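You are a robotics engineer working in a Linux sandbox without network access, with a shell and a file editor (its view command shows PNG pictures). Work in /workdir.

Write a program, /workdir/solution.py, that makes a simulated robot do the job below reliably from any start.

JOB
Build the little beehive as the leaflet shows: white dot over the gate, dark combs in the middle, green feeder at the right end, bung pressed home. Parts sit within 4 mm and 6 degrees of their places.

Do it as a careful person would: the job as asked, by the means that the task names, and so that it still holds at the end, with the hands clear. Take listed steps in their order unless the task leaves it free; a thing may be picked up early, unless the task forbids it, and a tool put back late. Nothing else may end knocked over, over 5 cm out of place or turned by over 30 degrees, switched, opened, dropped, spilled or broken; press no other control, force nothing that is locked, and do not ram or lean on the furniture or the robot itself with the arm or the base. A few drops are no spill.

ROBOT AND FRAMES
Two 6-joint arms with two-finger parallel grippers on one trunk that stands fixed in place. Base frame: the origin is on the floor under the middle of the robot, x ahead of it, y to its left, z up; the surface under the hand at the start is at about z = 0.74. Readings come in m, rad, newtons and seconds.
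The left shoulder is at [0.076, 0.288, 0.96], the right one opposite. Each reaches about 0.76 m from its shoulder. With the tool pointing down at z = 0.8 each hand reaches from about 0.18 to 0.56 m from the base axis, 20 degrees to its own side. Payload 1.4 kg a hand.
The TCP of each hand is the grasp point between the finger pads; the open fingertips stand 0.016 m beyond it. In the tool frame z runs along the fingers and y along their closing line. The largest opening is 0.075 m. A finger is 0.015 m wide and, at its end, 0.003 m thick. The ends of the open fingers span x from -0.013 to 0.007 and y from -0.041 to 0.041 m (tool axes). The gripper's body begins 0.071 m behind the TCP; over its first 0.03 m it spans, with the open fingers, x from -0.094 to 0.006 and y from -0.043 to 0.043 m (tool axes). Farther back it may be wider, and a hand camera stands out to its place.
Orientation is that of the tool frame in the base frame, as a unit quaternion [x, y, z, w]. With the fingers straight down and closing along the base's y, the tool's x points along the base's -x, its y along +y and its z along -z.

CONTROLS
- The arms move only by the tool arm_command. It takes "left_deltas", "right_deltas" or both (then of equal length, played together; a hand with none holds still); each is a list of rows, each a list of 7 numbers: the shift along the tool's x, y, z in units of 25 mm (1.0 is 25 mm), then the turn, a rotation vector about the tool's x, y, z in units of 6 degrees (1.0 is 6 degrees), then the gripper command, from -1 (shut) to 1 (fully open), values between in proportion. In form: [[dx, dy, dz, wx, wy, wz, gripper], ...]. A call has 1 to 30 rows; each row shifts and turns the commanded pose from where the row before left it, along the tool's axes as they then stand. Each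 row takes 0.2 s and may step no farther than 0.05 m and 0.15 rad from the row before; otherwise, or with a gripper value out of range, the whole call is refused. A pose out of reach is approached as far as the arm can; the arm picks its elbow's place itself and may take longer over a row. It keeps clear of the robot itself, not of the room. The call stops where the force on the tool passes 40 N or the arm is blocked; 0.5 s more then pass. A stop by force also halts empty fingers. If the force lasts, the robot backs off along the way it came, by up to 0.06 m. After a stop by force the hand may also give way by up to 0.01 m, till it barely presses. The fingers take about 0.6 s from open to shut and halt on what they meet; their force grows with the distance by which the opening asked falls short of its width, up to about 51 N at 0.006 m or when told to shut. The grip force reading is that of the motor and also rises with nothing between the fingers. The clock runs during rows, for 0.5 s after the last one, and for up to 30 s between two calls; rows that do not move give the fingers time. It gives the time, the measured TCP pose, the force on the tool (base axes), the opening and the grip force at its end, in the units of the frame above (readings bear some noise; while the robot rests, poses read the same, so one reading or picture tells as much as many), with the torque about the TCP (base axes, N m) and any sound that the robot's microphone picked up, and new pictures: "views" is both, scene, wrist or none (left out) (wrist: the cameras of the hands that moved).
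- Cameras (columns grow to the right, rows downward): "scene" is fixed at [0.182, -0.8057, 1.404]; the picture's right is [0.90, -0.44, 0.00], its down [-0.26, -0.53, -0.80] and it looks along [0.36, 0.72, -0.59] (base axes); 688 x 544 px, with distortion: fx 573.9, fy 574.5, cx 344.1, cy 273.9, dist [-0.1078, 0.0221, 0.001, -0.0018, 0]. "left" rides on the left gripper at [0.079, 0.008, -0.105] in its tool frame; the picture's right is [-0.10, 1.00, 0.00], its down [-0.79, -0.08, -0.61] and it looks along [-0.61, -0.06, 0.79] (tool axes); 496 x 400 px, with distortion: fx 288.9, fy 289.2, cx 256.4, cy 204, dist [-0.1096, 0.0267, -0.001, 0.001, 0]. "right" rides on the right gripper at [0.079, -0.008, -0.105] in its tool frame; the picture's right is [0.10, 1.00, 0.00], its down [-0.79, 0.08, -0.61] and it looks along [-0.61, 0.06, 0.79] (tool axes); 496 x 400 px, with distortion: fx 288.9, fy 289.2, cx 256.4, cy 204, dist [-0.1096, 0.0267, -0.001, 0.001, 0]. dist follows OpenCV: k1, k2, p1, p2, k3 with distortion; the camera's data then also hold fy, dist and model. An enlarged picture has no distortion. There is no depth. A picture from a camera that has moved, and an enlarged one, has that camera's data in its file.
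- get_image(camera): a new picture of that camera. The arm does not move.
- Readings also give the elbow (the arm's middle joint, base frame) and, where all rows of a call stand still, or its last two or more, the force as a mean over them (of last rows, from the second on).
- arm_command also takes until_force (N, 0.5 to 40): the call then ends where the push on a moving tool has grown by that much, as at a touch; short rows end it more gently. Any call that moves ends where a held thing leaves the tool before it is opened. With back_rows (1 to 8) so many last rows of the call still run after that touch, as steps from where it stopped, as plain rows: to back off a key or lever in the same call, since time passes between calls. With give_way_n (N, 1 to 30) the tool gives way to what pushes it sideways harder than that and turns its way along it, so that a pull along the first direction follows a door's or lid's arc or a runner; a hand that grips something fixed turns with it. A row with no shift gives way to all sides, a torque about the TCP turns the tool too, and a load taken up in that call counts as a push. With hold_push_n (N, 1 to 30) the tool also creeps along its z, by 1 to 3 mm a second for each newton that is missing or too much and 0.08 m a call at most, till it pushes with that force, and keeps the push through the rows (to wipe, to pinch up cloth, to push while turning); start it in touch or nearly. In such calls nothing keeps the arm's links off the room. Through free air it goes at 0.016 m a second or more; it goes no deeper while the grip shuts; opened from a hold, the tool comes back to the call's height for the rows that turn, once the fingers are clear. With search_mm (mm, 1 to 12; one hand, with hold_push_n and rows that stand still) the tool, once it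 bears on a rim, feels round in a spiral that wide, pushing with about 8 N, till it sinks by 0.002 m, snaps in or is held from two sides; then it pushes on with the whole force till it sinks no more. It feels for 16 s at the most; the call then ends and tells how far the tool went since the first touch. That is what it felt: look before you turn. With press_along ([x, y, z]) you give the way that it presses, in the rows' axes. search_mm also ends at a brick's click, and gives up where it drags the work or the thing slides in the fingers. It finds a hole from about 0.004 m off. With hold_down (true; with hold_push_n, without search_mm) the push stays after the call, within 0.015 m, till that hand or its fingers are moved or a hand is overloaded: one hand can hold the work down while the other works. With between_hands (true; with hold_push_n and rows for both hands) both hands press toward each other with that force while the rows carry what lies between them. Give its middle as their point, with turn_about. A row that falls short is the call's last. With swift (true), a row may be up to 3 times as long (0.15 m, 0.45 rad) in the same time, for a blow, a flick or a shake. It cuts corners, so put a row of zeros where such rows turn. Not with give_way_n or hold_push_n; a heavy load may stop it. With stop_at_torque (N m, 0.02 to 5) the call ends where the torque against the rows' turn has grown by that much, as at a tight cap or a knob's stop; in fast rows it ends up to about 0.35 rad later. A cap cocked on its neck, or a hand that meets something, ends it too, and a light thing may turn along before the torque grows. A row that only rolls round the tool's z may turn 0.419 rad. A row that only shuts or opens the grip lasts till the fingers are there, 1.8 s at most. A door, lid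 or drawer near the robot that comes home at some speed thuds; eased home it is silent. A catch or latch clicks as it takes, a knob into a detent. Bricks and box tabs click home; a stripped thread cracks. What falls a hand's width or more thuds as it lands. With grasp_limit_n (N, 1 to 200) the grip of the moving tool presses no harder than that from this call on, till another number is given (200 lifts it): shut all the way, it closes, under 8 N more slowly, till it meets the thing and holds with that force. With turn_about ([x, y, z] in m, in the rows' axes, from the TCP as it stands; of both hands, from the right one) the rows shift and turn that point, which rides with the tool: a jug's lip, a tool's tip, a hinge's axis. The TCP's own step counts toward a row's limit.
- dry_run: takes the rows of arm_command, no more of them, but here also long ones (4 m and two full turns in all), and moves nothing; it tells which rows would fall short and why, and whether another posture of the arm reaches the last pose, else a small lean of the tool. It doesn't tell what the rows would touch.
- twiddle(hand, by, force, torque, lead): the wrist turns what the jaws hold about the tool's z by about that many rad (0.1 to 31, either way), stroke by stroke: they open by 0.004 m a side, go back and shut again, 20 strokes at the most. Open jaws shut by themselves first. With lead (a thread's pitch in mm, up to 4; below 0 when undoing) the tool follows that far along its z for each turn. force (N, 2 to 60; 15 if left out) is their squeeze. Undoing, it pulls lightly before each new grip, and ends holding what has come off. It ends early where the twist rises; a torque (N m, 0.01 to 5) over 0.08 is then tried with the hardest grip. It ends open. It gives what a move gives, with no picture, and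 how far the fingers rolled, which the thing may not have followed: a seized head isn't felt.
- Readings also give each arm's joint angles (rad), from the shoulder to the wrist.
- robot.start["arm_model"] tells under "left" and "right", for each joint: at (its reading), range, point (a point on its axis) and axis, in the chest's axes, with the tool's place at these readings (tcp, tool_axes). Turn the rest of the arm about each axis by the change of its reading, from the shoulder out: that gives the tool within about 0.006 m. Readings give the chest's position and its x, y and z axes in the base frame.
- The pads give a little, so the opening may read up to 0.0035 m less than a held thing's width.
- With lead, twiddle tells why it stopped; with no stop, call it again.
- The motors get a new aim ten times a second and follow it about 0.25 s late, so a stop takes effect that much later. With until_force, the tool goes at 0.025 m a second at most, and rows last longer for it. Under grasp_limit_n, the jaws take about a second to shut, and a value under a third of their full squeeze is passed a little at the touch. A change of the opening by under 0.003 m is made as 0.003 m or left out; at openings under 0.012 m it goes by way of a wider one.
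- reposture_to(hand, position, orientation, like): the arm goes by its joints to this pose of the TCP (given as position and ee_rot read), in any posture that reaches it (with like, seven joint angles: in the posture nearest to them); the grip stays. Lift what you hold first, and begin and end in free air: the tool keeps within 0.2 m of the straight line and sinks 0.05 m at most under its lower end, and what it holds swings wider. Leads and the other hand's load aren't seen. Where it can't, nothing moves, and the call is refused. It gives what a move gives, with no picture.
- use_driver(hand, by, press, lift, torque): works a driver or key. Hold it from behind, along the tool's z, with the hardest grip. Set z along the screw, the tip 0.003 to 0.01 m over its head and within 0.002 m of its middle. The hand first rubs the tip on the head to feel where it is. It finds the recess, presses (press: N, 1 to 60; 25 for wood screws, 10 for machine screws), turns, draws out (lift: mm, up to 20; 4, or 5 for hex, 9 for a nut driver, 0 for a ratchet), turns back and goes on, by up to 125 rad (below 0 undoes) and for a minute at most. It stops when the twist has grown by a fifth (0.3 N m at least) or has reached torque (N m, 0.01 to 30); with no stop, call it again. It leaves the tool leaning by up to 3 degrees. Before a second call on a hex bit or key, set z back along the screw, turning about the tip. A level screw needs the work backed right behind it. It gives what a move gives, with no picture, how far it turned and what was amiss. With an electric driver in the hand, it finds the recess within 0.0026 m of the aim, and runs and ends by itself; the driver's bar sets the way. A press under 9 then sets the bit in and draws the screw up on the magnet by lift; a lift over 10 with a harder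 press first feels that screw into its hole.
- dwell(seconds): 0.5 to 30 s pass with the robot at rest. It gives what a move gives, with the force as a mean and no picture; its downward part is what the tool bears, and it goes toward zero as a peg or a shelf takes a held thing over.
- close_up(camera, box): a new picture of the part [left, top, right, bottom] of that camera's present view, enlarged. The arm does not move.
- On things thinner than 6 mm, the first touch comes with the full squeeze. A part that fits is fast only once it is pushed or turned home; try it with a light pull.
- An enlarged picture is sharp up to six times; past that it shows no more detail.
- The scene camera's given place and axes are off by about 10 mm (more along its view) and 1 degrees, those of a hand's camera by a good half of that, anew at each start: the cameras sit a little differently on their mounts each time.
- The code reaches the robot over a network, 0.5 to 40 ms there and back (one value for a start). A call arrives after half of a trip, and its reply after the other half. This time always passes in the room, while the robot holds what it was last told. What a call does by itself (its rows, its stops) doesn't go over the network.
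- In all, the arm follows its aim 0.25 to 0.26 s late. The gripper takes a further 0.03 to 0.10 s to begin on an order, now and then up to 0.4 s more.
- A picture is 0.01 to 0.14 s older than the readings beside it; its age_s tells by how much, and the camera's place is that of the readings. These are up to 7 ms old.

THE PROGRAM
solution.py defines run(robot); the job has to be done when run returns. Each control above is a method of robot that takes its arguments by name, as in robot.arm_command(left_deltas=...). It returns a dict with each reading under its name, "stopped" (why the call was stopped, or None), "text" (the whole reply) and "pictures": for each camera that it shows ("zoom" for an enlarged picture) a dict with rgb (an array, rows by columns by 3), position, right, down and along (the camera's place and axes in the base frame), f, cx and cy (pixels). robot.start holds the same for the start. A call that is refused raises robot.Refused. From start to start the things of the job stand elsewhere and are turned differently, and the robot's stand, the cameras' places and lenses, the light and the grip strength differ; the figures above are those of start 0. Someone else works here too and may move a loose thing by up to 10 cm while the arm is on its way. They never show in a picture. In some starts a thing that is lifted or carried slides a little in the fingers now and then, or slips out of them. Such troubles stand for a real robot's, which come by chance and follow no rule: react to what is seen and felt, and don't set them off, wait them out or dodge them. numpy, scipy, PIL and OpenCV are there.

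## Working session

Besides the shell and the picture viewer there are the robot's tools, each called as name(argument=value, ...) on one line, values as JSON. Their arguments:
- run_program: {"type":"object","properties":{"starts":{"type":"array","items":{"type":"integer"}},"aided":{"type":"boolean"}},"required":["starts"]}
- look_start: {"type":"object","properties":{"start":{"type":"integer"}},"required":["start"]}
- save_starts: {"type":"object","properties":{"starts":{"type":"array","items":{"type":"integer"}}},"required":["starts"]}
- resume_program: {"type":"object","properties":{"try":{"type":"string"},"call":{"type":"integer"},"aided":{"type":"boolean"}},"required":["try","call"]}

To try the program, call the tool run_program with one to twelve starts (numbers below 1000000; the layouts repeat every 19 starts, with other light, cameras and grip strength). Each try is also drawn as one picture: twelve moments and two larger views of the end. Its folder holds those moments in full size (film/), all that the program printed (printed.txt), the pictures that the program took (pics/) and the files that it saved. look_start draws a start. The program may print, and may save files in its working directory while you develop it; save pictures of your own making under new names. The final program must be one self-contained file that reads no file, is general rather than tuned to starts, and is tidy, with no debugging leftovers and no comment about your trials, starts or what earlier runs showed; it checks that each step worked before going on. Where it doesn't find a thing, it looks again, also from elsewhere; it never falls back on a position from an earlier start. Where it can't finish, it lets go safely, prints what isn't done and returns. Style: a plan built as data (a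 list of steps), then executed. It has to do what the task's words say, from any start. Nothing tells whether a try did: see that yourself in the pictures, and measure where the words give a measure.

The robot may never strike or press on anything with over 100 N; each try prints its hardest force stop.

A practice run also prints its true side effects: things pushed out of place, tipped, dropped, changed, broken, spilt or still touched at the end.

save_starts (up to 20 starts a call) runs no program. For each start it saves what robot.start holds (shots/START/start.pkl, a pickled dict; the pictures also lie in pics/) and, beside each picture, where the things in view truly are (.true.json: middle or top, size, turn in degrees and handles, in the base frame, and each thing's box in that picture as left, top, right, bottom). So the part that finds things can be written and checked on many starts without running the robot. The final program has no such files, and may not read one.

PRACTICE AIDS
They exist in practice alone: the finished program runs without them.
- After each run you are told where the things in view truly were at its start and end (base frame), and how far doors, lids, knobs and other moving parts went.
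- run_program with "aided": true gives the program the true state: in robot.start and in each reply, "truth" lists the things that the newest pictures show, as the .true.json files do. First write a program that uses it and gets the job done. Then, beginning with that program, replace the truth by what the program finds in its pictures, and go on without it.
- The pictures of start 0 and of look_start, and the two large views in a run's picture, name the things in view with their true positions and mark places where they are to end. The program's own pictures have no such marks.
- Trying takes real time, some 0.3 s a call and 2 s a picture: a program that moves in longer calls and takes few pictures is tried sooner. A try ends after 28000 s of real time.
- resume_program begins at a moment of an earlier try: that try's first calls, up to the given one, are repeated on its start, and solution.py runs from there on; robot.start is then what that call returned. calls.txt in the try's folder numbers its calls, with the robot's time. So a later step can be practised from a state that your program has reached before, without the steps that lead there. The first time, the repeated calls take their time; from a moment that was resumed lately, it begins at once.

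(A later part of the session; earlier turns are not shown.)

```bash
cd /workdir/dev; cat s8_job.py
```

```text
from s7_cell import *  #dev

# ---------------------------------------------------------------- the job


class Mouth:
    """A tight spot, met `height` above the seat by the part's section at `level`. All in mm."""

    def __init__(self, height, within, level=0, aside=(0, 0)):
        self.height, self.within, self.key = height / 1000, within, pose((0, 0, level / 1000))
        tight, wide = 1.5 * np.eye(2)[np.argsort(within)]
        self.aims = (np.array([0 * tight, 0 * tight, tight, -tight, wide, -wide]) + aside) / 1000


class Step:
    """Put a part of this name on the one named `on`, at this place (mm), by way of these tight spots.

    A part that is `guided` is set down with a light push, and one that `snaps` is then pressed home.
    One that `covers` shuts in those before it; one that goes `over` another is centred between that and its support.
    """

    def __init__(self, name, on=None, place=(0, 0, 0), mouths=(), guided=True, snaps=False, covers=False, over=None):
        self.name, self.on, self.place, self.mouths = name, on, pose(np.array(place) / 1000), mouths
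        self.guided, self.snaps, self.covers, self.over = guided, snaps, covers, over
        self.play = spread((0.6, 0.6, 2.5), (1.5, 1.5, 0.6)) if guided else spread((2.5, 2.5, 0.2), (0.15, 0.15, 1.5))
        self.part, self.rounds, self.failures, self.accepted = None, 0, 0, False
        self.tries, self.aim_off = 0, np.zeros(3)  # how often it was set down; what that showed the aim to be off by


def slot(name, k):
    return Step(name, "box", (34 * (k - 3.5), 0, 11.3), [Mouth(86, (2.0, 1.5)), Mouth(13.5, (1.5, 0.5), level=85)])


def leaflet_steps():
    return [Step("floor"),
            Step("gate", "floor", (0, -68, 18.5), [Mouth(17.5, (0.6, 1.0))]),
            Step("box", "floor", (0, 17.3, 17.7), [Mouth(18, (1.2, 0.8), aside=(0, 1.7))], covers=True),
            slot("comb", 3), slot("comb", 4),
            slot("foundation", 1), slot("foundation", 2), slot("foundation", 5),
            slot("feeder", 6),
            Step("crown board", "box", (0, 0, 110), [Mouth(0, (0.8, 0.8))], guided=False, covers=True),
            Step("bung", "crown board", (0, 0, 10.5), [Mouth(14, (0.8, 0.8))], snaps=True),
            Step("roof", "box", (0, 0, 97.6), [Mouth(21.4, (1.2, 1.2)), Mouth(0, (0.8, 0.8))], guided=False, covers=True,
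                 over="crown board")]


HOVER = 0.007
DRIFT = 0.0004  # how far the soft arm stretches outward as it is relieved of a load, in m per N
LOOSE = (3, 3, 5, 2.5, 2.5, 2.5)
FINGERTIP = pose((0.0069, 0, 0.016))
PUSHES = (19, 21, 23, 25, 27, 29)
SEATED = np.array([0.0012, 0.0012, 0.0002, 0.002, 0.002, 0.012])  # the play of a guided part that has gone home
MOST_ROUNDS = 12


class Builder(Cell):
    """Carries out the steps."""

    def __init__(self, robot, steps):
        super().__init__(robot)
        self.steps, self.site, self.sliding, self.grasp, self.taken = steps, None, False, None, None

    def holder(self):
        return next((arm for arm in self.arms.values() if arm.held), None)

    def check_grip(self, arm):
        if arm.gap < 0.003:
            raise Mishap(f"the {arm.held.name} slipped out")

    def carry(self, arm, T):
        """Takes the held part to a pose."""
        self.travel(arm, T @ inv(arm.held.local), self.sliding)
        self.check_grip(arm)

    # ------------------------------------------------------------ taking and leaving

    def approach(self, arm, part, G):
        """Goes over a grasp, and makes sure that nothing has been moved meanwhile."""
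        expected = part.T
        self.travel(arm, raised(expected @ G, 0.04))
        if not self.survey():
            self.look(arm, part)
            if gap(expected, part.T)[0] < 0.02:
                return
        self.grasp = None
        raise Mishap("something has been moved")

    def close_on(self, arm, part, g, G):
        """Goes down over a grasp and shuts the fingers."""
        arm.settle(raised(part.T @ G, 0.04), LOOSE, tries=3)
        arm.glide(part.T @ G)
        miss = arm.settle(part.T @ G, (2.5, 1.5, 1.8, 2, 2, 2), tries=5)
        self.note("at grasp", miss_of(arm.T, part.T @ G))  #dev
        if miss > 3:
            raise Mishap(f"the fingers did not get to the {part.name}")
        arm.grip(0.0)
        self.note("gap", arm.gap)  #dev
        if not -0.005 < arm.gap - part.kind.width[g] < 0.006:
            self.doubt(part, spread(4, 3))
            raise Mishap(f"the fingers missed the {part.name}")

    def hold(self, arm, part, g):
        """Counts a part as held, and as centred between the fingers."""
        if part.parent not in self.arms.values():
            part.haunts.append((part.parent, part.local))
        part.attach(arm)
        part.local = shifted(part.local, (0, -(part.local @ part.kind.G[g])[1, 3], 0))
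        arm.held, self.taken, part.fallen = part, inv(part.kind.G[g]), False
        self.belief.reset(part, self.in_hand(arm, (2.5, 0.8, 2.5), 2.5))
        arm.unsettle(spread(1.5, 0.4))

    def take(self, part, hand, g, skew):
        arm, kind, support = self.arms[hand], part.kind, part.parent
        self.park(self.arms[OTHER[hand]])
        G = kind.skewed(skew)[g]
        self.grasp, arm.opening = (part, hand, g), OPEN if skew else kind.opening[g]
        self.approach(arm, part, G)
        self.close_on(arm, part, g, G)
        self.hold(arm, part, g)
        self.sliding = kind.slide[g]
        if skew:
            self.check_swing(arm, part, g)
        if support is not None:
            self.doubt(support.line()[-1], FLAT)
        if not self.sliding:
            arm.servo.bear(kind.weight)
            arm.glide(raised(arm.T, self.planner.headroom(arm, arm.T, kind.rise)))
            self.check_grip(arm)
            self.look(arm, part)

    def check_swing(self, arm, part, g):
        """Sees where a part that the fingers have swung round sits in them; held by its very end, it is drawn back and left."""
        part.local = inv(part.kind.G[g])
        station = part.T
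        self.doubt(part, spread((14, 1, 2), (0, 0, 8)))
        arm.relax(arm.q)
        self.look(arm, part)
        if abs(inv(part.local)[0, 3]) > part.kind.G[:, 0, 3].max() + 0.005:
            self.sliding, self.grasp = True, None
            arm.glide(shifted(arm.T, (station - part.T)[:3, 3] * (1, 1, 0)), 0.005, learn=False)
            self.leave(arm, station)
            raise Mishap(f"the {part.name} has to be taken anew")
        part.haunts.append((None, flat(*part.T[:2, 3], TABLE_Z, yaw_of(part.T))))

    def let_go(self, arm, q, play, support=None):
        part = arm.held
        arm.relax(q)
        self.check_grip(arm)
        arm.grip(min(arm.gap + play, OPEN))
        part.attach(support)
        arm.held, self.sliding = None, False
        if support is None:
            part.T = flat(*part.T[:2, 3], TABLE_Z, yaw_of(part.T))
        self.belief.reset(part, 16 * FLAT if support is None else spread(3, 2))
        arm.unsettle(spread(1.5, 0.4))

    def back_off(self, arm):
        """Draws the hand up and, at the end of the arm's reach, a little inward."""
        inward = unit((shoulder(arm.side) - arm.T[:3, 3]) * (1, 1, 0))
        for way in [height * UP for height in (0.045, 0.03)] + [0.03 * UP + back * inward for back in (0.004, 0.008, 0.015)]:
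            if arm.joints_for(shifted(arm.T, way))[1] > -0.02:
                return arm.glide(shifted(arm.T, way), learn=False)

    def pass_over(self, part, station, hand, g):
        giver, arm, kind = self.holder(), self.arms[hand], part.kind
        self.park(arm)
        self.carry(giver, station)
        giver.settle(station, (6, 6, 6, 2, 2, 3), part.local, tries=3)
        self.look(giver, part)
        self.grasp, arm.opening = (part, hand, g), kind.opening[g]
        self.travel(arm, raised(part.T @ kind.G[g], 0.04))
        self.look(arm, part)
        self.close_on(arm, part, g, kind.G[g])
        giver.held = None
        self.hold(arm, part, g)
        giver.relax(giver.q)
        arm.relax(arm.q, kind.weight)
        giver.grip(kind.opening[g] + 0.01)
        self.back_off(giver)
        self.park(giver)
        self.check_grip(arm)
        self.look(arm, part)

    def set_down(self, part, station):
        """Puts the held part on the table."""
        arm = self.holder()
        self.carry(arm, raised(station, 0.002 if self.sliding else 0.025))
        self.look(arm, part)
        if self.sliding:
            arm.settle(station, (4, 4, 9, 5, 5, 1.5), part.local, tries=3)
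        else:
            arm.settle(raised(station, 0.02), (4, 4, 6, 1.5, 1.5, 2), part.local, tries=4)
        self.leave(arm, station)

    def leave(self, arm, station):
        """Lowers the held part to a place just beneath it, and lets go."""
        part = arm.held
        if not self.sliding:
            arm.glide(raised(station, -0.004) @ inv(part.local), 0.006, learn=False)
        self.let_go(arm, arm.q, 0.02)
        self.back_off(arm)
        self.look(arm, part)

    def lay_down(self, arm):
        """Puts down a part that cannot be carried on; one that hangs askew swings level as it lands."""
        arm.held.local = self.taken
        station = self.planner.refuge(arm)
        self.carry(arm, raised(station, 0.025))
        self.leave(arm, station)

    # ------------------------------------------------------------ fitting parts together

    def enter(self, part, support, place, mouth, guided):
        """Aims the held part at a tight spot by sight and dips it in; a guided part that catches is stirred."""
        arm = self.holder()

        def height():
            return (part.T @ mouth.key - support.T @ place @ mouth.key)[2, 3] - mouth.height

        for aim in mouth.aims:
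            entry = shifted(place, np.r_[aim, mouth.height])
            if abs(height() - HOVER) > 0.005:
                arm.glide(support.T @ raised(entry, HOVER + 0.001) @ inv(part.local), 0.008, learn=False)
            for _ in range(3):
                self.look(arm, part, support)
                before = arm.q
                off = arm.settle(support.T @ entry @ mouth.key, mouth.within + (3, 1.1, 1.1, 0.7), part.local @ mouth.key, hover=HOVER)
                self.note("aimed", np.array([off]), twist(support.T @ entry @ mouth.key, part.T @ mouth.key), part, support)  #dev
                if np.abs(arm.q - before).max() < 0.025 and off < 1.5:
                    break
            if off > 3:
                raise Mishap(f"the {part.name} cannot be brought over its place")
            q, above = arm.q, height()
            for depth in (0.008, 0.017):
                deep_enough = min(-0.0065, height() - 0.003)
                arm.dip(q, part.local @ mouth.key, above + depth)
                self.check_grip(arm)
                self.note("dipped", twist(support.T @ entry @ mouth.key, part.T @ mouth.key), part, support)  #dev
                if height() < deep_enough if mouth.height else 0.003 - depth < height() < 0.006:
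                    return
            if guided:
                deep_enough = min(-0.0065, height() - 0.003)
                arm.stir(support.T @ raised(entry, -0.002) @ mouth.key, part.local @ mouth.key)
                self.check_grip(arm)
                self.doubt(support.line()[-1], FLAT)
                self.note("stirred", twist(support.T @ entry @ mouth.key, part.T @ mouth.key), part, support)  #dev
                if height() < deep_enough:
                    return
        raise Mishap(f"the {part.name} does not go in")

    def seat(self, part, step, support, place):
        """Brings the held part over its place, passes it through the tight spots, and sets it down."""
        arm = self.holder()
        over = raised(place, self.planner.headroom(arm, support.T @ place @ inv(part.local), part.kind.rise + 0.006))
        self.carry(arm, support.T @ over)
        part.haunts.append((support, place))
        if part.kind.rise > step.mouths[0].height + 0.015:
            self.look(arm, part, support)
            arm.settle(support.T @ over, (3, 3, 6, 1.5, 1.5, 1.5), part.local, tries=3)
        outward = unit((support.T[:3, 3] - shoulder(arm.side)) * (1, 1, 0)) @ support.T[:3, :3]
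        for mouth in step.mouths:
            drift = 0 if mouth.height else DRIFT * part.kind.weight * outward
            self.enter(part, support, shifted(place, -step.aim_off - drift), mouth, step.guided)
        q = arm.q
        if step.guided:
            arm.glide(support.T @ place @ inv(part.local), 0.005, learn=False)
            q = arm.joints_for(support.T @ place @ inv(part.local))[0]
            self.note("down", twist(support.T @ place, part.T), part, support)  #dev
            arm.press(2.0, q)
            self.note("pressed", twist(support.T @ place, part.T), part, support)  #dev
        self.doubt(support.line()[-1], FLAT)
        self.let_go(arm, q, 0.008, support)
        part.local = place @ nudge(step.play @ np.linalg.solve(step.play + spread(1.5, 0.8), twist(place, part.local)))
        self.belief.reset(part, step.play)
        step.tries, step.accepted = step.tries + 1, False
        self.back_off(arm)
        self.look(arm, part, support)
        self.note("left", twist(support.T @ place, part.T), part, support)  #dev
        if not step.guided:
            step.aim_off = np.clip(step.aim_off + 0.6 * (part.local - place)[:3, 3] * (1, 1, 0), -0.002, 0.002)
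        elif self.placed(step) and not step.snaps:
            part.local = place @ nudge(np.clip(twist(place, part.local), -SEATED, SEATED))
            self.belief.reset(part, np.diag((SEATED / 2 + 0.0002) ** 2))

    def press_home(self, part):
        """Presses on a part's top with the shut fingertips, harder at each call, and listens for its snap."""
        cost = self.planner.picking(part)[0]
        h, g = np.unravel_index(cost.argmin(), cost.shape)
        arm = self.arms[HANDS[h]]
        self.park(self.arms[OTHER[arm.side]])
        self.grasp, arm.opening = (part, arm.side, g), 0.0
        touch = pose(part.shape.hi[2] * UP, part.kind.G[g, :3, :3]) @ pose((0.002, 0, 0))
        self.travel(arm, raised(part.T @ touch @ inv(FINGERTIP), 0.015))
        self.look(arm, part, part.parent)
        off = arm.settle(part.T @ touch, (2, 2, 3, 4, 4, 4), FINGERTIP, hover=HOVER)
        self.note("over", off, miss_of(arm.T @ FINGERTIP, part.T @ touch))  #dev
        if off > 2:
            raise Mishap(f"the fingers did not get to the {part.name}")
        arm.dip(arm.q, FINGERTIP, (arm.T @ FINGERTIP - part.T @ touch)[2, 3] + 0.006)
        q, self.heard = arm.q, ""
        self.note("touch", miss_of(arm.T @ FINGERTIP, part.T @ touch), part, part.parent)  #dev
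        try:
            arm.push(PUSHES[part.pushes], q)
        finally:
            part.pushes += 1
            part.snapped = "snap" in self.heard or part.pushes == len(PUSHES)
        self.note("push", miss_of(arm.T @ FINGERTIP, part.T @ touch), part, part.parent)  #dev
        arm.relax(q)
        self.doubt(part.parent, 4 * FLAT)
        self.back_off(arm)
        self.look(arm, part, part.parent)

    # ------------------------------------------------------------ working through the steps

    def prepare(self):
        """Gets to know the cameras and the table, and gives each step its part."""
        self.calibrate()
        self.name_frames()
        self.note("calibrated")  #dev
        self.planner.map_table(Colours(self.overview, []).table)
        pool = list(self.parts)
        for step in self.steps:
            step.part = next(part for part in pool if part.name == step.name)
            pool.remove(step.part)

    def choose_site(self, leeway):
        places = {None: np.eye(4)}
        jobs = []
        for step in self.steps:
            places[step.name] = places[step.on] @ step.place
            if step.on is None or not self.placed(step):
                jobs.append((step.part, places[step.name]))
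        self.site = self.planner.site(jobs, leeway)
        self.note("site", self.site[:2, 3] * 1000, math.degrees(yaw_of(self.site)), self.planner.detail)  #dev
        self.watch(np.r_[TABLE_TOP, apply(self.site, self.kinds["box"].skin * (1, 1, 1.8))])

    def goal(self, step):
        return self.site if step.on is None else self.part(step.on).T @ step.place

    def placed(self, step):
        part = step.part
        if part not in self.parts or part.parent in self.arms.values():
            return False
        if step.on is None:
            return self.part("box").parent is part or (self.site is not None and np.less(gap(self.site, part.T), (0.007, 0.04)).all())
        off = min((twist(goal, part.T) for goal in part.kind.copies(self.goal(step))), key=lambda off: abs(off[5]))
        aside = 0.006 if step.guided else min(0.0017 + 0.0004 * step.tries + 0.001 * step.accepted, 0.0035)
        step.accepted = (np.hypot(*off[:2]) < aside and -0.006 < off[2] < 0.0033 and np.hypot(*off[3:5]) < math.radians(3)
                         and (part.kind.round or abs(off[5]) < math.radians(4)))
        return step.accepted

    def done(self, step):
        return self.placed(step) and (step.part.snapped or not step.snaps)

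    def beyond_help(self, step):
        """Whether a part that sits on its support is best left as it is."""
        part = step.part
        loaded = part.name == "box" and len(self.group(part)) > 1
        return step.on is not None and part.parent is self.part(step.on) and (loaded or step.rounds >= MOST_ROUNDS)

    def due(self):
        """The step to work on: that of the part in hand, or else the first one that is open and not shut in."""
        over = [self.done(step) or self.beyond_help(step) for step in self.steps]
        first = max([k for k, step in enumerate(self.steps) if step.covers and over[k]], default=0)
        open_steps = [step for k, step in enumerate(self.steps) if k >= first and not over[k]]
        return next(iter([step for step in self.steps if step.part.parent in self.arms.values()] + open_steps), None)

    def advance(self, step):
        """Plans a part's way to its place, and carries it out up to where the part is next put down."""
        part = step.part
        if step.snaps and self.placed(step):
            return self.press_home(part)
        if step.over and not step.tries:
            step.place[:2, 3] = np.clip(self.part(step.over).local[:2, 3] / 2, -0.001, 0.001)
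        if step.on is None:
            self.choose_site(2 * step.rounds)
        elif step.tries or step.failures:
            self.inspect(part)
        if self.placed(step):
            return None
        moves = self.planner.route(part, self.goal(step), self.holder() is not None and step.failures % 3 == 2)
        self.note("route", part, moves)  #dev
        if moves is None and self.holder():
            return self.lay_down(self.holder())
        if moves is None:
            raise Mishap(f"the {part.name} is out of reach")
        for move in moves:
            if move[0] == "take":
                self.take(part, *move[1:])
                if move[3] and not self.sliding and part.kind.nearest(inv(part.local)) != move[2]:
                    return None
            elif move[0] == "pass":
                self.pass_over(part, *move[1:])
            elif move is moves[-1] and step.on is not None:
                support = self.part(step.on)
                places = part.kind.copies(step.place)
                return self.seat(part, step, support, min(places, key=lambda place: gap(support.T @ place, move[1])[1]))
            else:
                if step.on is None:
                    self.site = None
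                return self.set_down(part, move[1])

    def recover(self, mishap):
        """Gets the hands clear after a mishap, and notes what has to be sought."""
        if self.grasp and not isinstance(mishap, Astray):
            self.planner.shun(*self.grasp)
        self.grasp = None
        for arm in sorted(self.arms.values(), key=lambda arm: arm.held is not None):
            part = arm.held
            if part and arm.gap < 0.003:
                self.lose(part)
                arm.held, self.sliding, part.fallen = None, False, True
                arm.servo.bear(0.0)
            elif part and self.sliding:
                self.let_go(arm, arm.q, 0.02)
            if not arm.held and not arm.opening:
                arm.grip(min(max(arm.gap, 0.016) + 0.014, OPEN))
            for _ in range(3):
                if self.planner.clearance(arm) < 0.012:
                    self.back_off(arm)
        if isinstance(mishap, Astray) and mishap.part in self.parts and mishap.part.parent not in self.arms.values():
            self.lose(mishap.part)

    def build(self):
        """Works on till all steps are done or one has failed too often."""
        mishap, step, setbacks = None, None, 0
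        while setbacks < 40:
            try:
                if mishap:
                    self.recover(mishap)
                mishap = None
                if step:
                    self.survey()
                self.search()
                if self.lost:
                    return
                if self.steps[0].part is None:
                    self.prepare()
                step = self.due()
                if step is None or step.rounds >= MOST_ROUNDS:
                    return
                step.rounds += 1
                self.keep()  #dev
                self.advance(step)
            except (Mishap, self.robot.Refused) as error:
                self.note("MISHAP", error)  #dev
                mishap, setbacks = error, setbacks + 1
                if step:
                    step.failures += 1

    def keep(self):  #dev
        pass  #dev

    def finish(self):
        """Puts down what is still held, draws the hands back, and tells what is not done."""
        for attempt in range(5):
            try:
                arm = self.holder()
                if arm and attempt < 2:
                    self.lay_down(arm)
                elif arm:
                    self.leave(arm, self.planner.landing(arm.held))
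                for arm in self.arms.values():
                    self.park(arm)
                break
            except (Mishap, self.robot.Refused) as error:
                with contextlib.suppress(Mishap, self.robot.Refused):
                    self.recover(error)
        for part in self.lost:
            print(f"Not found: the {part.name}")
        undone = [step.name for step in self.steps if not self.done(step)]
        print("Not done: " + ", ".join(undone) if undone else "The beehive is built.")


def run(robot):
    builder = Builder(robot, leaflet_steps())
    builder.build()
    builder.finish()
```

```bash
cd /workdir/dev; sed -n '1,332p;388,528p' s6_plan.py
```

```text
from s5_find import *  #dev

# ---------------------------------------------------------------- the parts, and how to hold them

LEANS = (12, 25, 35, 45, 54, 62, 70)
ROUND = range(0, 360, 20)
LIFT, SLIDE = False, True
TIP = (3, 0, 12)


def hand_spheres(opening):
    """Centres and radii of spheres that cover a hand."""
    body = [(-44, 0, -120, 33), (-44, 0, -165, 36), (-44, 0, -225, 42), (10, 0, -114, 10), (35, 0, -114, 10), (60, 0, -114, 11)]
    body += [(x, y, z, 8) for x, z in ((85.5, -106.5), (88.5, -123.5), (78.5, -116.5), (95.5, -113.5)) for y in (-12, 12)]
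    body += [(x, y, -78, 17) for x in (-82, -44, -7) for y in (-29, 0, 29)]
    finger = [(x, 14, -62, 9) for x in (-69, -46, -23, 0)] + [(x, 12, -46, 8) for x in (-53, -26, 1)]
    finger += [(-38, 8, -30, 6.5), (2, 8, -30, 6.5)]
    tip = [(-22, 3.3, -12, 3.3), (5, 3.3, -12, 3.3), (-13, 2.5, 0, 2.5), (5, 2.5, 0, 2.5), (-3.5, 1.5, 14, 1.5), (5.4, 1.5, 14, 1.5)]
    rows = np.array(body + [(x, s * (y + 500 * opening), z, r) for x, y, z, r in finger + tip for s in (-1, 1)]) / 1000
    return rows[:, :3], rows[:, 3]


CENTRES, RADII = hand_spheres(0)
FINGERS = CENTRES[:, 2] > -0.04
RADII, COUNTS = RADII + np.where(FINGERS, -0.003, 0.002), np.where(FINGERS, 2.0, 1.0)


def distances(P, bodies, far=0.07):
    """How far points are from the nearest body, up to `far`."""
    flat_P = P.reshape(-1, 3)
    d = np.full(len(flat_P), far)
    low = np.nonzero(flat_P[:, 2] < max([apply(b.T, b.shape.corners)[:, 2].max() for b in bodies] + [-9]) + far)[0]
    x, y, z = flat_P[low].T.copy()
    for body in bodies:
        box = apply(body.T, body.shape.corners)
        (x0, y0, z0), (x1, y1, z1) = box.min(0) - far, box.max(0) + far
        near = low[(x > x0) & (x < x1) & (y > y0) & (y < y1) & (z > z0) & (z < z1)]
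        for chunk in np.array_split(near, len(near) // 20000 + 1) if len(near) else ():
            d[chunk] = np.minimum(d[chunk], body.shape.depth(apply(inv(body.T), flat_P[chunk])))
    return d.reshape(P.shape[:-1])


def carried(T, P):
    """Points (..., n, 3) that ride on poses (..., 4, 4)."""
    return P @ np.swapaxes(T[..., :3, :3], -1, -2) + T[..., None, :3, 3]


def raised(T, height):
    T = T.copy()
    T[..., 2, 3] += height
    return T


def crowding(clear):
    """The cost of passing this close to something."""
    return np.where(clear < 0, np.inf, 2.5 * np.maximum(1 - clear / 0.014, 0) ** 2)


def swinging(room):
    """The cost of swinging a part round on the table to where it is this close to something."""
    return np.where(room > -0.012, 450 * np.maximum(0.012 - room, 0), np.inf)


class Kind:
    """A sort of part: its shape, how many ways round it looks the same, its weight, and its grasps.

    Each spot is (point, headings, width, opening, cost, whether the part may only be slid), in mm and degrees;
    `pad` is the point between the fingers that goes there.
    """

    def __init__(self, shape, turns=1, weight=0.0, rise=0.03, spots=(), pad=(0, 0, 0), passable=False, skews=()):
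        self.shape, self.turns, self.weight, self.rise, self.skews = shape, turns, weight, rise, skews
        self.round = turns > 2
        size = shape.hi - shape.lo
        grid = [np.linspace(a, b, int(n / 0.022) + 2) for a, b, n in zip(shape.lo, shape.hi, size)]
        P = np.stack(np.meshgrid(*grid), -1).reshape(-1, 3)
        self.skin = P[((P == shape.lo) | (P == shape.hi)).any(1)]
        rows = [(pose(np.array(point) / 1000, tool_axes(*np.radians([heading, lean]))) @ pose(np.array(pad) / -1000),
                 width / 1000, opening / 1000, cost + (lean / 48) ** 2, slide)
                for point, headings, width, opening, cost, slide in spots for heading in headings for lean in LEANS]
        if rows:
            G, width, opening, cost, slide = (np.array(column) for column in zip(*rows))
            spheres = np.array([hand_spheres(each)[0] for each in opening])
            P = carried(G, spheres)
            own = np.min([distances(P + UP * h, [Body("", shape, np.eye(4))]) for h in (0, 0.02, 0.045)], 0) - RADII
            cost = cost + crowding(own[:, ~FINGERS].min(1))
            ok = np.isfinite(cost)
            self.G, self.width, self.opening, self.cost, self.slide, self.spheres, P = (
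                each[ok] for each in (G, width, opening, cost, slide, spheres, P))
            apart = np.array([(np.linalg.norm(p[:, None] - P[:, None], axis=3) - RADII - RADII[:, None]).min((1, 2))
                              for p in P]) if passable else None
            self.clash = None if apart is None else crowding(0.5 * (apart - 0.016))
            self.twins = np.array([[(self.unlike(T @ G) + (self.slide != slide)).argmin() for G, slide in zip(self.G, self.slide)]
                                   for T in self.copies(np.eye(4))])  # each grasp as it is numbered with the part turned round

    def unlike(self, G):
        """How far each grasp is from this one."""
        return ((self.G - G) ** 2).sum((1, 2)) / 0.05 + ((self.G - G)[:, :3, 3] ** 2).sum(1) / 0.02 ** 2

    def nearest(self, G):
        """The grasp for lifting that is most like this one."""
        return np.where(self.slide, np.inf, self.unlike(G)).argmin()

    def skewed(self, angle):
        """The grasps with the hand turned about the upright; it reaches farther, for the closing fingers squeeze the part outward."""
        S, farther = level_poses(0, 0, 0, angle) @ self.G, 0.04 * np.abs(angle)[..., None] ** 2.5
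        S[..., :3, 3] = self.G[:, :3, 3] + farther * (unit(self.G[:, :3, 2] * (1, 1, 0)) - 0.08 * UP)
        return S

    def copies(self, T):
        """The poses in which the part looks the same."""
        return np.array([T @ flat(0, 0, 0, 2 * math.pi * k / self.turns) for k in range(self.turns)])


def frame_kind(shape):
    spots = [((0, y, 99), (h,), 18, 31, (y / 36) ** 2, LIFT)
             for h in (90, -90) for y in np.sign(h) * np.array([-42, -28, -14, 0, 20])]
    return Kind(shape, 2, 0.8, 0.11, spots, passable=True)


def make_kinds():
    posts = [((x, -68, 36), (0, 90, 180, 270), 20, 42, cost, way) for x in (-34, 34) for cost, way in ((8, LIFT), (0, SLIDE))]
    rails = [((x, 96.6, 36), (0, 180), 11, 34, 1, SLIDE) for x in (-70, 0, 70)]
    rails += [((x, y, 36), (90, 270), 11, 34, 1, SLIDE) for x in (-124.8, 124.8) for y in (-15, 50)]
    walls = [((x, y, 100), (0, 180), 14, 40, (x / 40) ** 2, LIFT) for x in (-68, -34, 0, 34, 68) for y in (-66, 66)]
    walls += [((x, y, 98), (90, 270), 14, 40, 3 + abs(y) / 20, LIFT) for x in (-111, 111) for y in (-30, 0, 30)]
    handle = [((x, 0, 85), (0, 180), 20, 46, (x / 30) ** 2, LIFT) for x in (-39, -30, -16, 0, 16, 30, 39)]
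    handle += [((x, 0, 93), (0, 180), 20, 46, 0, SLIDE) for x in (-24, 0, 24)]
    return {
        "floor": Kind(floor_shape(), 1, 3.5, 0.025, posts + rails),
        "gate": Kind(gate_shape(), 2, 0.2, 0.035, [((x, 0, 36), (0, 180), 8, 32, abs(x) / 8, LIFT) for x in (-12, 0, 12)]),
        "box": Kind(box_shape(), 1, 3.6, 0.05, walls),
        "comb": frame_kind(frame_shape(DARK, 9.9)),
        "foundation": frame_kind(frame_shape(PINE, 1)),
        "feeder": frame_kind(feeder_shape()),
        "crown board": Kind(crown_shape(), 2, 1.3, 0.03, [((0, 0, 15), ROUND, 52, 75, 0, LIFT)], TIP),
        "bung": Kind(bung_shape(), len(ROUND), 0.2, 0.04, [((0, 0, 22), ROUND, 38, 58, 0, LIFT)], TIP),
        "roof": Kind(roof_shape(), 2, 3.5, 0.075, handle, passable=True, skews=(15, 28, 40, 50)),
        "frame": Kind(any_frame_shape(), 2),
        "rack": Kind(rack_shape(), 2), "gate block": Kind(holder_shape(), 2), "leaflet": Kind(leaflet_shape())}


class Part(Body):
    def __init__(self, name, kind, T):
        super().__init__(name, kind.shape, T)
        self.kind, self.snapped, self.pushes, self.haunts = kind, False, 0, []
        self.troubled, self.fallen = False, False  # whether handling it went wrong; whether it lies where it slipped to
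        self.alarms = 0  # how often it seemed to have been moved
        self.sureness = 0.0 if name in ("floor", "box", "frame") else np.inf  # of its way round, or a frame's sort
        self.votes = np.zeros(3)


# ---------------------------------------------------------------- planning

HANDS = tuple(SIDE)
REGRASP, HANDOVER = 9.0, 6.0
SKIMP = 0.015  # by how much less than usual a part may be lifted at the end of an arm's reach


def spacing(T, shape, bodies):
    """The least gap, seen from above, between a shape's outline at poses (..., 4, 4) and the bodies' outlines."""
    mine = carried(T, shape.corners)[..., :2]
    least = np.full(T.shape[:-2], 1.0)
    for body in bodies:
        theirs = apply(body.T, body.shape.corners)[:, :2]
        axes = np.concatenate([np.broadcast_to(body.T[:2, :3], T[..., :2, :3].shape), T[..., :2, :3]], -1)
        axes = axes / np.maximum(np.linalg.norm(axes, axis=-2, keepdims=True), 0.3)
        a, b = mine @ axes, theirs @ axes
        apart = np.maximum(a.min(-2) - b.max(-2), b.min(-2) - a.max(-2))
        least = np.minimum(least, np.where(np.linalg.norm(axes, axis=-2) > 0.9, apart, -1).max(-1))
    return least


def level_poses(x, y, z, yaw):
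    x, y, z, yaw = np.broadcast_arrays(x, y, z, yaw)
    T = np.tile(np.eye(4), x.shape + (1, 1))
    T[..., 0, 0], T[..., 0, 1], T[..., 1, 0], T[..., 1, 1] = np.cos(yaw), -np.sin(yaw), np.sin(yaw), np.cos(yaw)
    T[..., :3, 3] = np.stack([x, y, z], -1)
    return T


class Planner:
    """Chooses grasps, resting places on the way and the hive's site, from what the arms can reach."""

    def __init__(self, arms, room, parts):
        self.arms, self.room, self.parts, self.rng = arms, room, parts, np.random.default_rng(0)
        self.table, self.shunned, self.least_toil = None, {}, -np.inf
        self.daring = False  # whether to make do with the last of the arms' reach, and with less room

    def map_table(self, seen):
        """Notes the area that the things stand on and, from the points seen of it, where the table begins."""
        used = np.vstack([apply(part.T, part.shape.corners)[:, :2] for part in self.parts])
        self.table = ConvexHull(used).equations
        near = min(np.percentile(seen[:, 0], 0.1), used[:, 0].min()) - 0.015
        self.room[0].local = pose((max(near - self.room[0].shape.lo[0], 0.0), 0, 0))

    def others(self, part):
        """The parts that stay behind when this one is taken."""
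        return [other for other in self.parts if part not in other.line() and not isinstance(other.line()[-1], Arm)]

    def on_table(self, T, shape):
        """Whether the shape keeps to the area that the things stood on at first, which is surely table."""
        P = carried(T, shape.corners)[..., :2]
        return (P @ self.table[:, :2].T + self.table[:, 2]).max((-1, -2)) < 0.02

    def holding(self, kind, stations, bodies, rise, itself=(), spheres=None, spare=0.07):
        """The cost [station, hand, grasp] of holding a part at each station, and of lifting it straight up.

        It rises steeply where a joint has less than `spare` (rad) left.
        """
        T = (stations[:, None] if stations.ndim == 3 else stations) @ kind.G
        cost = np.empty((len(T), 2, len(kind.G)))
        above, barely = (raised(T, np.where(kind.slide, 0.03, max(height, 0.04))) for height in (rise, rise - SKIMP))
        for h, arm in enumerate(self.arms.values()):
            margin, least = arm.joints_for(T)[1], -0.01 if self.daring else 0.02
            ok = margin > least
            margin[ok] = np.minimum(margin[ok], arm.joints_for(above[ok])[1] + 0.02)
            strain = 3 * np.maximum(1 - margin / 0.3, 0) ** 2 + 200 * np.maximum(spare - margin, 0)
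            cost[:, h] = np.where(margin > least, strain, np.inf)
            short = ok & (margin <= least)
            cost[:, h][short] = np.where(arm.joints_for(barely[short])[1] > least - 0.02, 6 + 200 * spare, np.inf)
        s, g = np.nonzero(np.isfinite(cost).any(1))
        P = carried(T[s, g], kind.spheres[g] if spheres is None else spheres)
        d = np.minimum(distances(P, bodies), distances(P + 0.035 * UP, bodies))
        d = np.minimum(d, distances(P, itself) + np.where(FINGERS, -0.002, 0.005))
        cost[s, :, g] += crowding(((d - RADII) * COUNTS).min(1) / (1 + kind.weight / 5) + 0.003 * self.daring)[:, None]
        return cost + kind.cost / 2

    def stuck(self, part, stations):
        """The cost [station, 1, grasp] of sliding: infinite where something stands in the straight way."""
        start, others, t = part.T, self.others(part), np.linspace(0.15, 0.85, 6)[:, None]
        turn = wrap(np.arctan2(stations[:, 1, 0], stations[:, 0, 0]) - yaw_of(start))
        p = start[:3, 3] + t[..., None] * (stations[:, :3, 3] - start[:3, 3])
        way = level_poses(p[..., 0], p[..., 1], TABLE_Z, yaw_of(start) + t * turn)
        free = (spacing(way, part.shape, others) > min(0.004, spacing(start, part.shape, others))).all(0) & (start[2, 2] > 0.998)
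        return np.where(part.kind.slide & ~free[:, None, None], np.inf, 0)

    def picking(self, part):
        """The cost [hand, grasp] of taking a part, and the turn by which the closing fingers are to set it straight."""
        kind, others = part.kind, self.others(part)
        riders = [other for other in self.parts if other.parent is part]
        cost = self.holding(kind, part.T[None], others + riders + self.room, kind.rise)[0]
        faces = carried(part.T @ kind.G, kind.opening[:, None, None] * [(0, -0.5, 0), (0, 0.5, 0)])
        cost, skew = cost + np.where(distances(faces, riders).min(1) < 0.005, np.inf, 0), np.zeros(cost.shape)
        for angle in np.radians([s * a for a in kind.skews for s in (-1, 1)]):
            S = kind.skewed(angle)
            turned = (part.T @ S @ np.linalg.inv(kind.G))[None]
            wide = self.holding(kind, turned, others + self.room, kind.rise, [part], hand_spheres(OPEN)[0])
            wide = wide[0] + swinging(spacing(turned, kind.shape, others)) + 2.5 + 10 * angle ** 2
            wide += 800 * angle ** 2 * np.maximum(0.01 + S[:, 0, 3] * np.sign(S[:, 0, 2]), 0)  # a finger far from the end rides up
            cost, skew = np.minimum(cost, wide), np.where(wide < cost, angle, skew)
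        return cost + self.shunned.get(part, 0.0), skew

    def shun(self, part, hand, g):
        """Makes a grasp that failed, and those much like it, less attractive."""
        alike, part.troubled = np.exp(-part.kind.unlike(part.kind.G[g])), True
        self.shunned[part] = self.shunned.get(part, 0.0) + 2.5 * np.outer(np.array(HANDS) == hand, alike)

    def table_stations(self, part, count):
        """Free places on the table near a part, upright."""
        n = 6000
        x, y = (part.T[:2, 3] + self.rng.normal(size=(n, 2)) * self.rng.uniform(0.02, 0.16, (n, 1))).T
        T = level_poses(x, y, TABLE_Z, self.rng.uniform(0, 2 * math.pi, n))
        return T[self.on_table(T, part.shape) & (spacing(T, part.shape, self.others(part)) > 0.02)][:count]

    def air_stations(self, part):
        """Places between the two arms where a part may change hands."""
        T = level_poses(*np.meshgrid((0.35, 0.4, 0.45), (-0.06, 0, 0.06), (0.87, 0.92, 0.96), np.radians(range(0, 360, 20))))
        T = T.reshape(-1, 4, 4)
        return T[distances(carried(T, part.kind.skin), self.others(part) + self.room).min(1) > 0.04]

    def ways(self, part, far):
        """All ways of coming to hold a part: rounds of (cost [hand, grasp], the moves that lead to each)."""
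        kind, others = part.kind, self.others(part)
        if isinstance(part.parent, Arm):
            cost = np.full((2, len(kind.G)), np.inf)
            cost[HANDS.index(part.parent.side), kind.nearest(inv(part.local))] = 0.0
            rounds = [(cost, lambda h, g: [])]
        else:
            cost, skew = self.picking(part)
            rounds = [(cost, lambda h, g: [("take", HANDS[h], g, skew[h, g])])]
        if not far:
            return rounds
        table = self.table_stations(part, 260)
        at_table = self.holding(kind, table, others + self.room, kind.rise)
        moved = 8 * np.linalg.norm(table[:, :2, 3] - part.T[:2, 3], axis=1)

        def regrasp(cost, moves, extra):
            down = (cost + at_table + extra).reshape(len(table), -1)
            up = (down.min(1) + moved + REGRASP)[:, None, None] + at_table

            def trace(h, g):
                s = up[:, h, g].argmin()
                return moves(*np.unravel_index(down[s].argmin(), cost.shape)) + [("put", table[s]), ("take", HANDS[h], g, 0)]
            return up.min(0), trace

        def handover(cost, moves):
            taking = at_air + self.shunned.get(part, 0.0) + HANDOVER
            across = (cost + at_air)[:, ::-1, :, None] + kind.clash + taking[:, :, None, :]

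            def trace(h, g):
                s, first = np.unravel_index(across[:, h, :, g].argmin(), across[:, h, :, g].shape)
                return moves(1 - h, first) + [("pass", air[s], HANDS[h], g)]
            return across.min((0, 2)), trace

        if len(table):
            rounds.append(regrasp(*rounds[0], self.stuck(part, table)))
            rounds.append(regrasp(*rounds[1], 0.0))
        if kind.clash is not None:
            air = self.air_stations(part)
            at_air = self.holding(kind, air, others + self.room, 0.0) + np.where(kind.slide, np.inf, 0)
            rounds += [handover(*each) for each in rounds] if len(air) else []
        return rounds

    def route(self, part, goal, afresh=False):
        """The cheapest list of moves that brings a part to its goal, or None; `afresh` asks for another grasp."""
        kind, others, goals, moves = part.kind, self.others(part), part.kind.copies(goal), None
        for far, self.daring in ((False, False), (True, False), (True, True)):
            placing = self.holding(kind, goals, others + self.room, kind.rise, spheres=hand_spheres(kind.width.max())[0])
            placing += np.where(kind.slide & (goal[2, 3] > TABLE_Z + 0.005), np.inf, 0)
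            placing += self.stuck(part, goals)
            rounds = self.ways(part, far)
            total = np.array([cost + placing for cost, _ in rounds])
            total[0] += 30 * afresh
            if total.min() < (np.inf if far else REGRASP):
                k, s, h, g = np.unravel_index(total.argmin(), total.shape)
                self.last = total.min()  #dev
                moves = rounds[k][1](h, g) + [("put", goals[s])]
                break
        self.daring = False
        return moves

        return total

    def figure(self, arm, q):
        """Centres and radii of spheres that cover an arm at joint readings (..., 6)."""
        centres, radii = hand_spheres(arm.gap if arm.held else max(arm.gap, arm.opening))
        elbow, wrist = np.moveaxis(arm.joints_at(q)[..., 1:3, :], -2, 0)
        forearm = np.stack([elbow + t * (wrist - elbow) for t in (0, 0.25, 0.5, 0.75, 1)], -2)
        return np.concatenate([carried(arm.pose_at(q), centres), forearm], -2), np.r_[radii, np.full(5, 0.055)]

    @staticmethod
    def headroom(arm, T, height):
        """How far a hand is to rise straight up from a pose: that high, or as little less as its reach asks."""
        heights = np.linspace(height, height - SKIMP - 0.005, 9)
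        margin = arm.joints_for(np.array([raised(T, each) for each in heights]))[1]
        return heights[np.minimum(margin, 0).argmax()]

    def clearance(self, arm):
        """How far a hand, with what it holds, is from the things on the table."""
        P, radii = self.figure(arm, arm.q)
        if arm.held:
            P, radii = np.r_[P, apply(arm.held.T, arm.held.kind.skin)], np.r_[radii, np.zeros(len(arm.held.kind.skin))]
        return (distances(P, self.others(arm.held) + self.room[:1]) - radii).min()

    def refuge(self, arm):
        """The nearest place on the table where the hand can put down what it holds, or else the one it came from."""
        part = arm.held
        table = self.table_stations(part, 260)
        cost = self.holding(part.kind, table, self.others(part) + self.room, 0.0)
        cost = cost[:, HANDS.index(arm.side), part.kind.nearest(inv(part.local))]
        if not np.isfinite(cost).any():
            for parent, T in part.haunts[::-1]:
                if parent is None and arm.joints_for(T @ inv(part.local))[1] > -0.02:
                    return T
            raise Mishap(f"no room for the {part.name}")
        return table[(cost + 8 * np.linalg.norm(table[:, :2, 3] - part.T[:2, 3], axis=1)).argmin()]

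    def landing(self, part):
        """Where a part would first touch something if it were lowered straight down."""
        drops = np.arange(0, 0.4, 0.003)
        clear = distances(apply(part.T, part.kind.skin) - drops[:, None, None] * UP, self.others(part) + self.room)
        return raised(part.T, -drops[(clear.min(1) < 0).argmax()])

    def parking(self, arm, eye, watched):
        """Joint readings at which an arm is out of the way, and hides few of these points from the scene camera."""
        side = SIDE[arm.side]
        T = np.array([pose(shoulder(arm.side) + [r * math.cos(a), r * math.sin(a), z], tool_axes(a + roll, lean))
                      for a in side * np.radians([15, 35, 55, 75, 95]) for r in (0.22, 0.28) for z in (0.0, 0.05)
                      for lean in (0.1, 0.4) for roll in (-1.2, 0, 1.2)])
        q, margin = arm.joints_for(T)
        P, radii = self.figure(arm, q)
        aside = ((P - eye) ** 2).sum(-1)[..., None] - ((P - eye) @ unit(watched - eye).T) ** 2
        hidden = (aside < (radii[:, None] + 0.01) ** 2).any(1).mean(1)
        clear = (distances(P, self.room) - radii).min(1)
        return q[(hidden + 0.012 * np.abs(q[:, [0, 5]]).sum(1) + (margin < 0.15) + (clear < 0.02)).argmin()]

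    def obstacles(self, arm):
        other = self.arms[OTHER[arm.side]]
        return self.others(arm.held) + self.room + other.bodies() + ([] if other.held is None else [other.held])

    def vantage(self, arm, part):
        """A pose from which a hand's camera has a part's broad side in plain view."""
        shape, bodies = part.shape, self.obstacles(arm)
        target, corners = apply(part.T, shape.centre), apply(part.T, shape.corners)
        at = shoulder(arm.side) + [(r * math.cos(a), r * math.sin(a), z) for a in np.radians(range(-75, 76, 15))
                                   for r in (0.25, 0.33, 0.41, 0.5) for z in (-0.09, -0.02, 0.05, 0.12)]
        T = np.array([pose(p, tool_axes(math.atan2(y, x), np.clip(math.acos(-z) - 0.17, 0, 1.25)))
                      for p, (x, y, z) in zip(at, unit(target - at))])
        q, margin = arm.joints_for(T)
        P, radii = self.figure(arm, q)
        T = T[(margin > 0.1) & ((distances(P, bodies, 0.11) - radii).min(1) > 0.045)]
        if not len(T):
            raise Mishap(f"no view of the {part.name}")
        eyes, screens = (T @ arm.camera.local)[:, :3, 3], [body for body in bodies if body is not part]
        hidden = [(cast(eye, unit(corners - eye), screens)[0] < np.linalg.norm(corners - eye, axis=1) - 0.01).mean() for eye in eyes]
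        facing = np.abs(unit(target - eyes) @ part.T[:3, (shape.hi - shape.lo)[:2].argmin()])
        return T[(np.linalg.norm(target - eyes, axis=1) / 0.3 - 1.5 * facing + 3 * np.array(hidden)).argmin()]

    def path(self, arm, goal, slide=False):
        """Joint readings, one a row, that lead to the goal's clear of everything, keeping a held part level."""
        held, start, bodies = arm.held, arm.q, self.obstacles(arm)
        ends = arm.pose_at(np.array([start, goal]))
        ups = held.local[:3, 2] if held else None
        t = np.linspace(0, 4, 33)
        hats = np.maximum(1 - np.abs(t[:, None] - np.arange(5)), 0)

        def trace(knots):
            """Knots (..., 3, 6) hold the progress, a shift, a turn and a lean, on top of the straight way in joints."""
            u = hats[:, 1:4] @ knots[..., :1] + hats[:, 4:]
            bump = hats[:, 1:4] @ knots[..., 1:]
            T = arm.pose_at(start + u * (goal - start))
            if held:
                want = unit((1 - u) * (ends[0, :3, :3] @ ups) + u * (ends[1, :3, :3] @ ups))
                turn = Rotation.from_rotvec(np.cross(T[..., :3, :3] @ ups, want).reshape(-1, 3))
                T[..., :3, :3] = turn.as_matrix().reshape(T[..., :3, :3].shape) @ T[..., :3, :3]
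            else:
                turn = Rotation.from_rotvec(bump.reshape(-1, 5)[:, 4:] * [0, 1, 0])
                T[..., :3, :3] = T[..., :3, :3] @ turn.as_matrix().reshape(T[..., :3, :3].shape)
            T[..., :3, :3] = level_poses(0, 0, 0, bump[..., 3])[..., :3, :3] @ T[..., :3, :3]
            T[..., :3, 3] += bump[..., :3]
            if slide:
                T[..., 2, 3] = ends[0, 2, 3] + u[..., 0] * (ends[1, 2, 3] - ends[0, 2, 3])
            q, margin = arm.joints_for(T)
            P, radii = self.figure(arm, q)
            clear = (distances(P, bodies) - radii).min(-1)
            if held:
                skin = carried(T @ held.local, held.kind.skin)
                clear = np.minimum(clear, distances(skin, [b for b in bodies if not (slide and b is self.room[0])]).min(-1))
            steps = np.linalg.norm(np.diff(T[..., :3, 3], axis=-2), axis=-1) + 0.12 * np.abs(np.diff(q, axis=-2)).max(-1)
            gone = np.pad(np.cumsum(steps, -1), [(0, 0)] * (steps.ndim - 1) + [(1, 0)])
            slope = 0.0 if slide else 0.2
            need = np.minimum(clear[..., :1] + slope * gone, clear[..., -1:] + slope * (gone[..., -1:] - gone))
            need = np.minimum(need - 0.003, 0.003 if slide else 0.016)
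            reach = np.minimum(0.05, np.minimum(margin[..., :1], margin[..., -1:]) - 0.01)
            wrong = np.maximum(need - clear, 0) + 0.2 * np.maximum(reach - margin, 0) + np.maximum(steps.max(-1) - 0.09, 0)[..., None]
            near = (np.maximum(1 - clear[..., 1:] / 0.035, 0) ** 2 * steps).sum(-1)
            return gone[..., -1] + 4 * near + 60 * wrong.sum(-1), wrong.max(-1), q, gone, clear

        best = np.zeros((3, 6))
        best[:, 0] = (0.25, 0.5, 0.75)
        cost, wrong, q, gone, clear = trace(best)
        sigma = np.array([0.15, 0.05, 0.05, 0.05, 0.2, 0.2]) * (0.4 if slide else 1.0)
        for attempt in range(14):
            if wrong <= 0 and (cost < 1.35 * gone[-1] or attempt >= 4):
                break
            scale = self.rng.uniform(0.1, 1.0 if attempt % 4 < 2 else 0.4, (40, 1, 1))
            knots = best + sigma * scale * (self.rng.normal(size=(40, 3, 6)) + self.rng.normal(size=(40, 1, 6)))
            if attempt == 0:
                knots[:20, :, 0] = (0.02, 0.5, 0.98)
                knots[:20, :, 3] = np.linspace(0.02, 0.17, 20)[:, None]
                knots[:20:2, :, [1, 2, 4, 5]] = 0
            knots[..., 0] = np.clip(knots[..., 0], 0, 1)
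            tried = trace(knots)
            k = tried[0].argmin()
            if tried[0][k] < cost:
                best, (cost, wrong, q, gone, clear) = knots[k], (each[k] for each in tried)
        if wrong > 0.004:
            raise Mishap("no free way")
        pace = np.minimum(np.clip(0.9 * clear, 0.014, 0.045), 0.012 + 0.35 * np.minimum(gone, gone[-1] - gone))
        rows = np.r_[0, np.cumsum(np.diff(gone) / pace[1:] + 1e-9)]
        at = np.linspace(0, rows[-1], int(rows[-1]) + 3)[1:]
        return np.stack([np.interp(at, rows, each) for each in q.T], -1)
```

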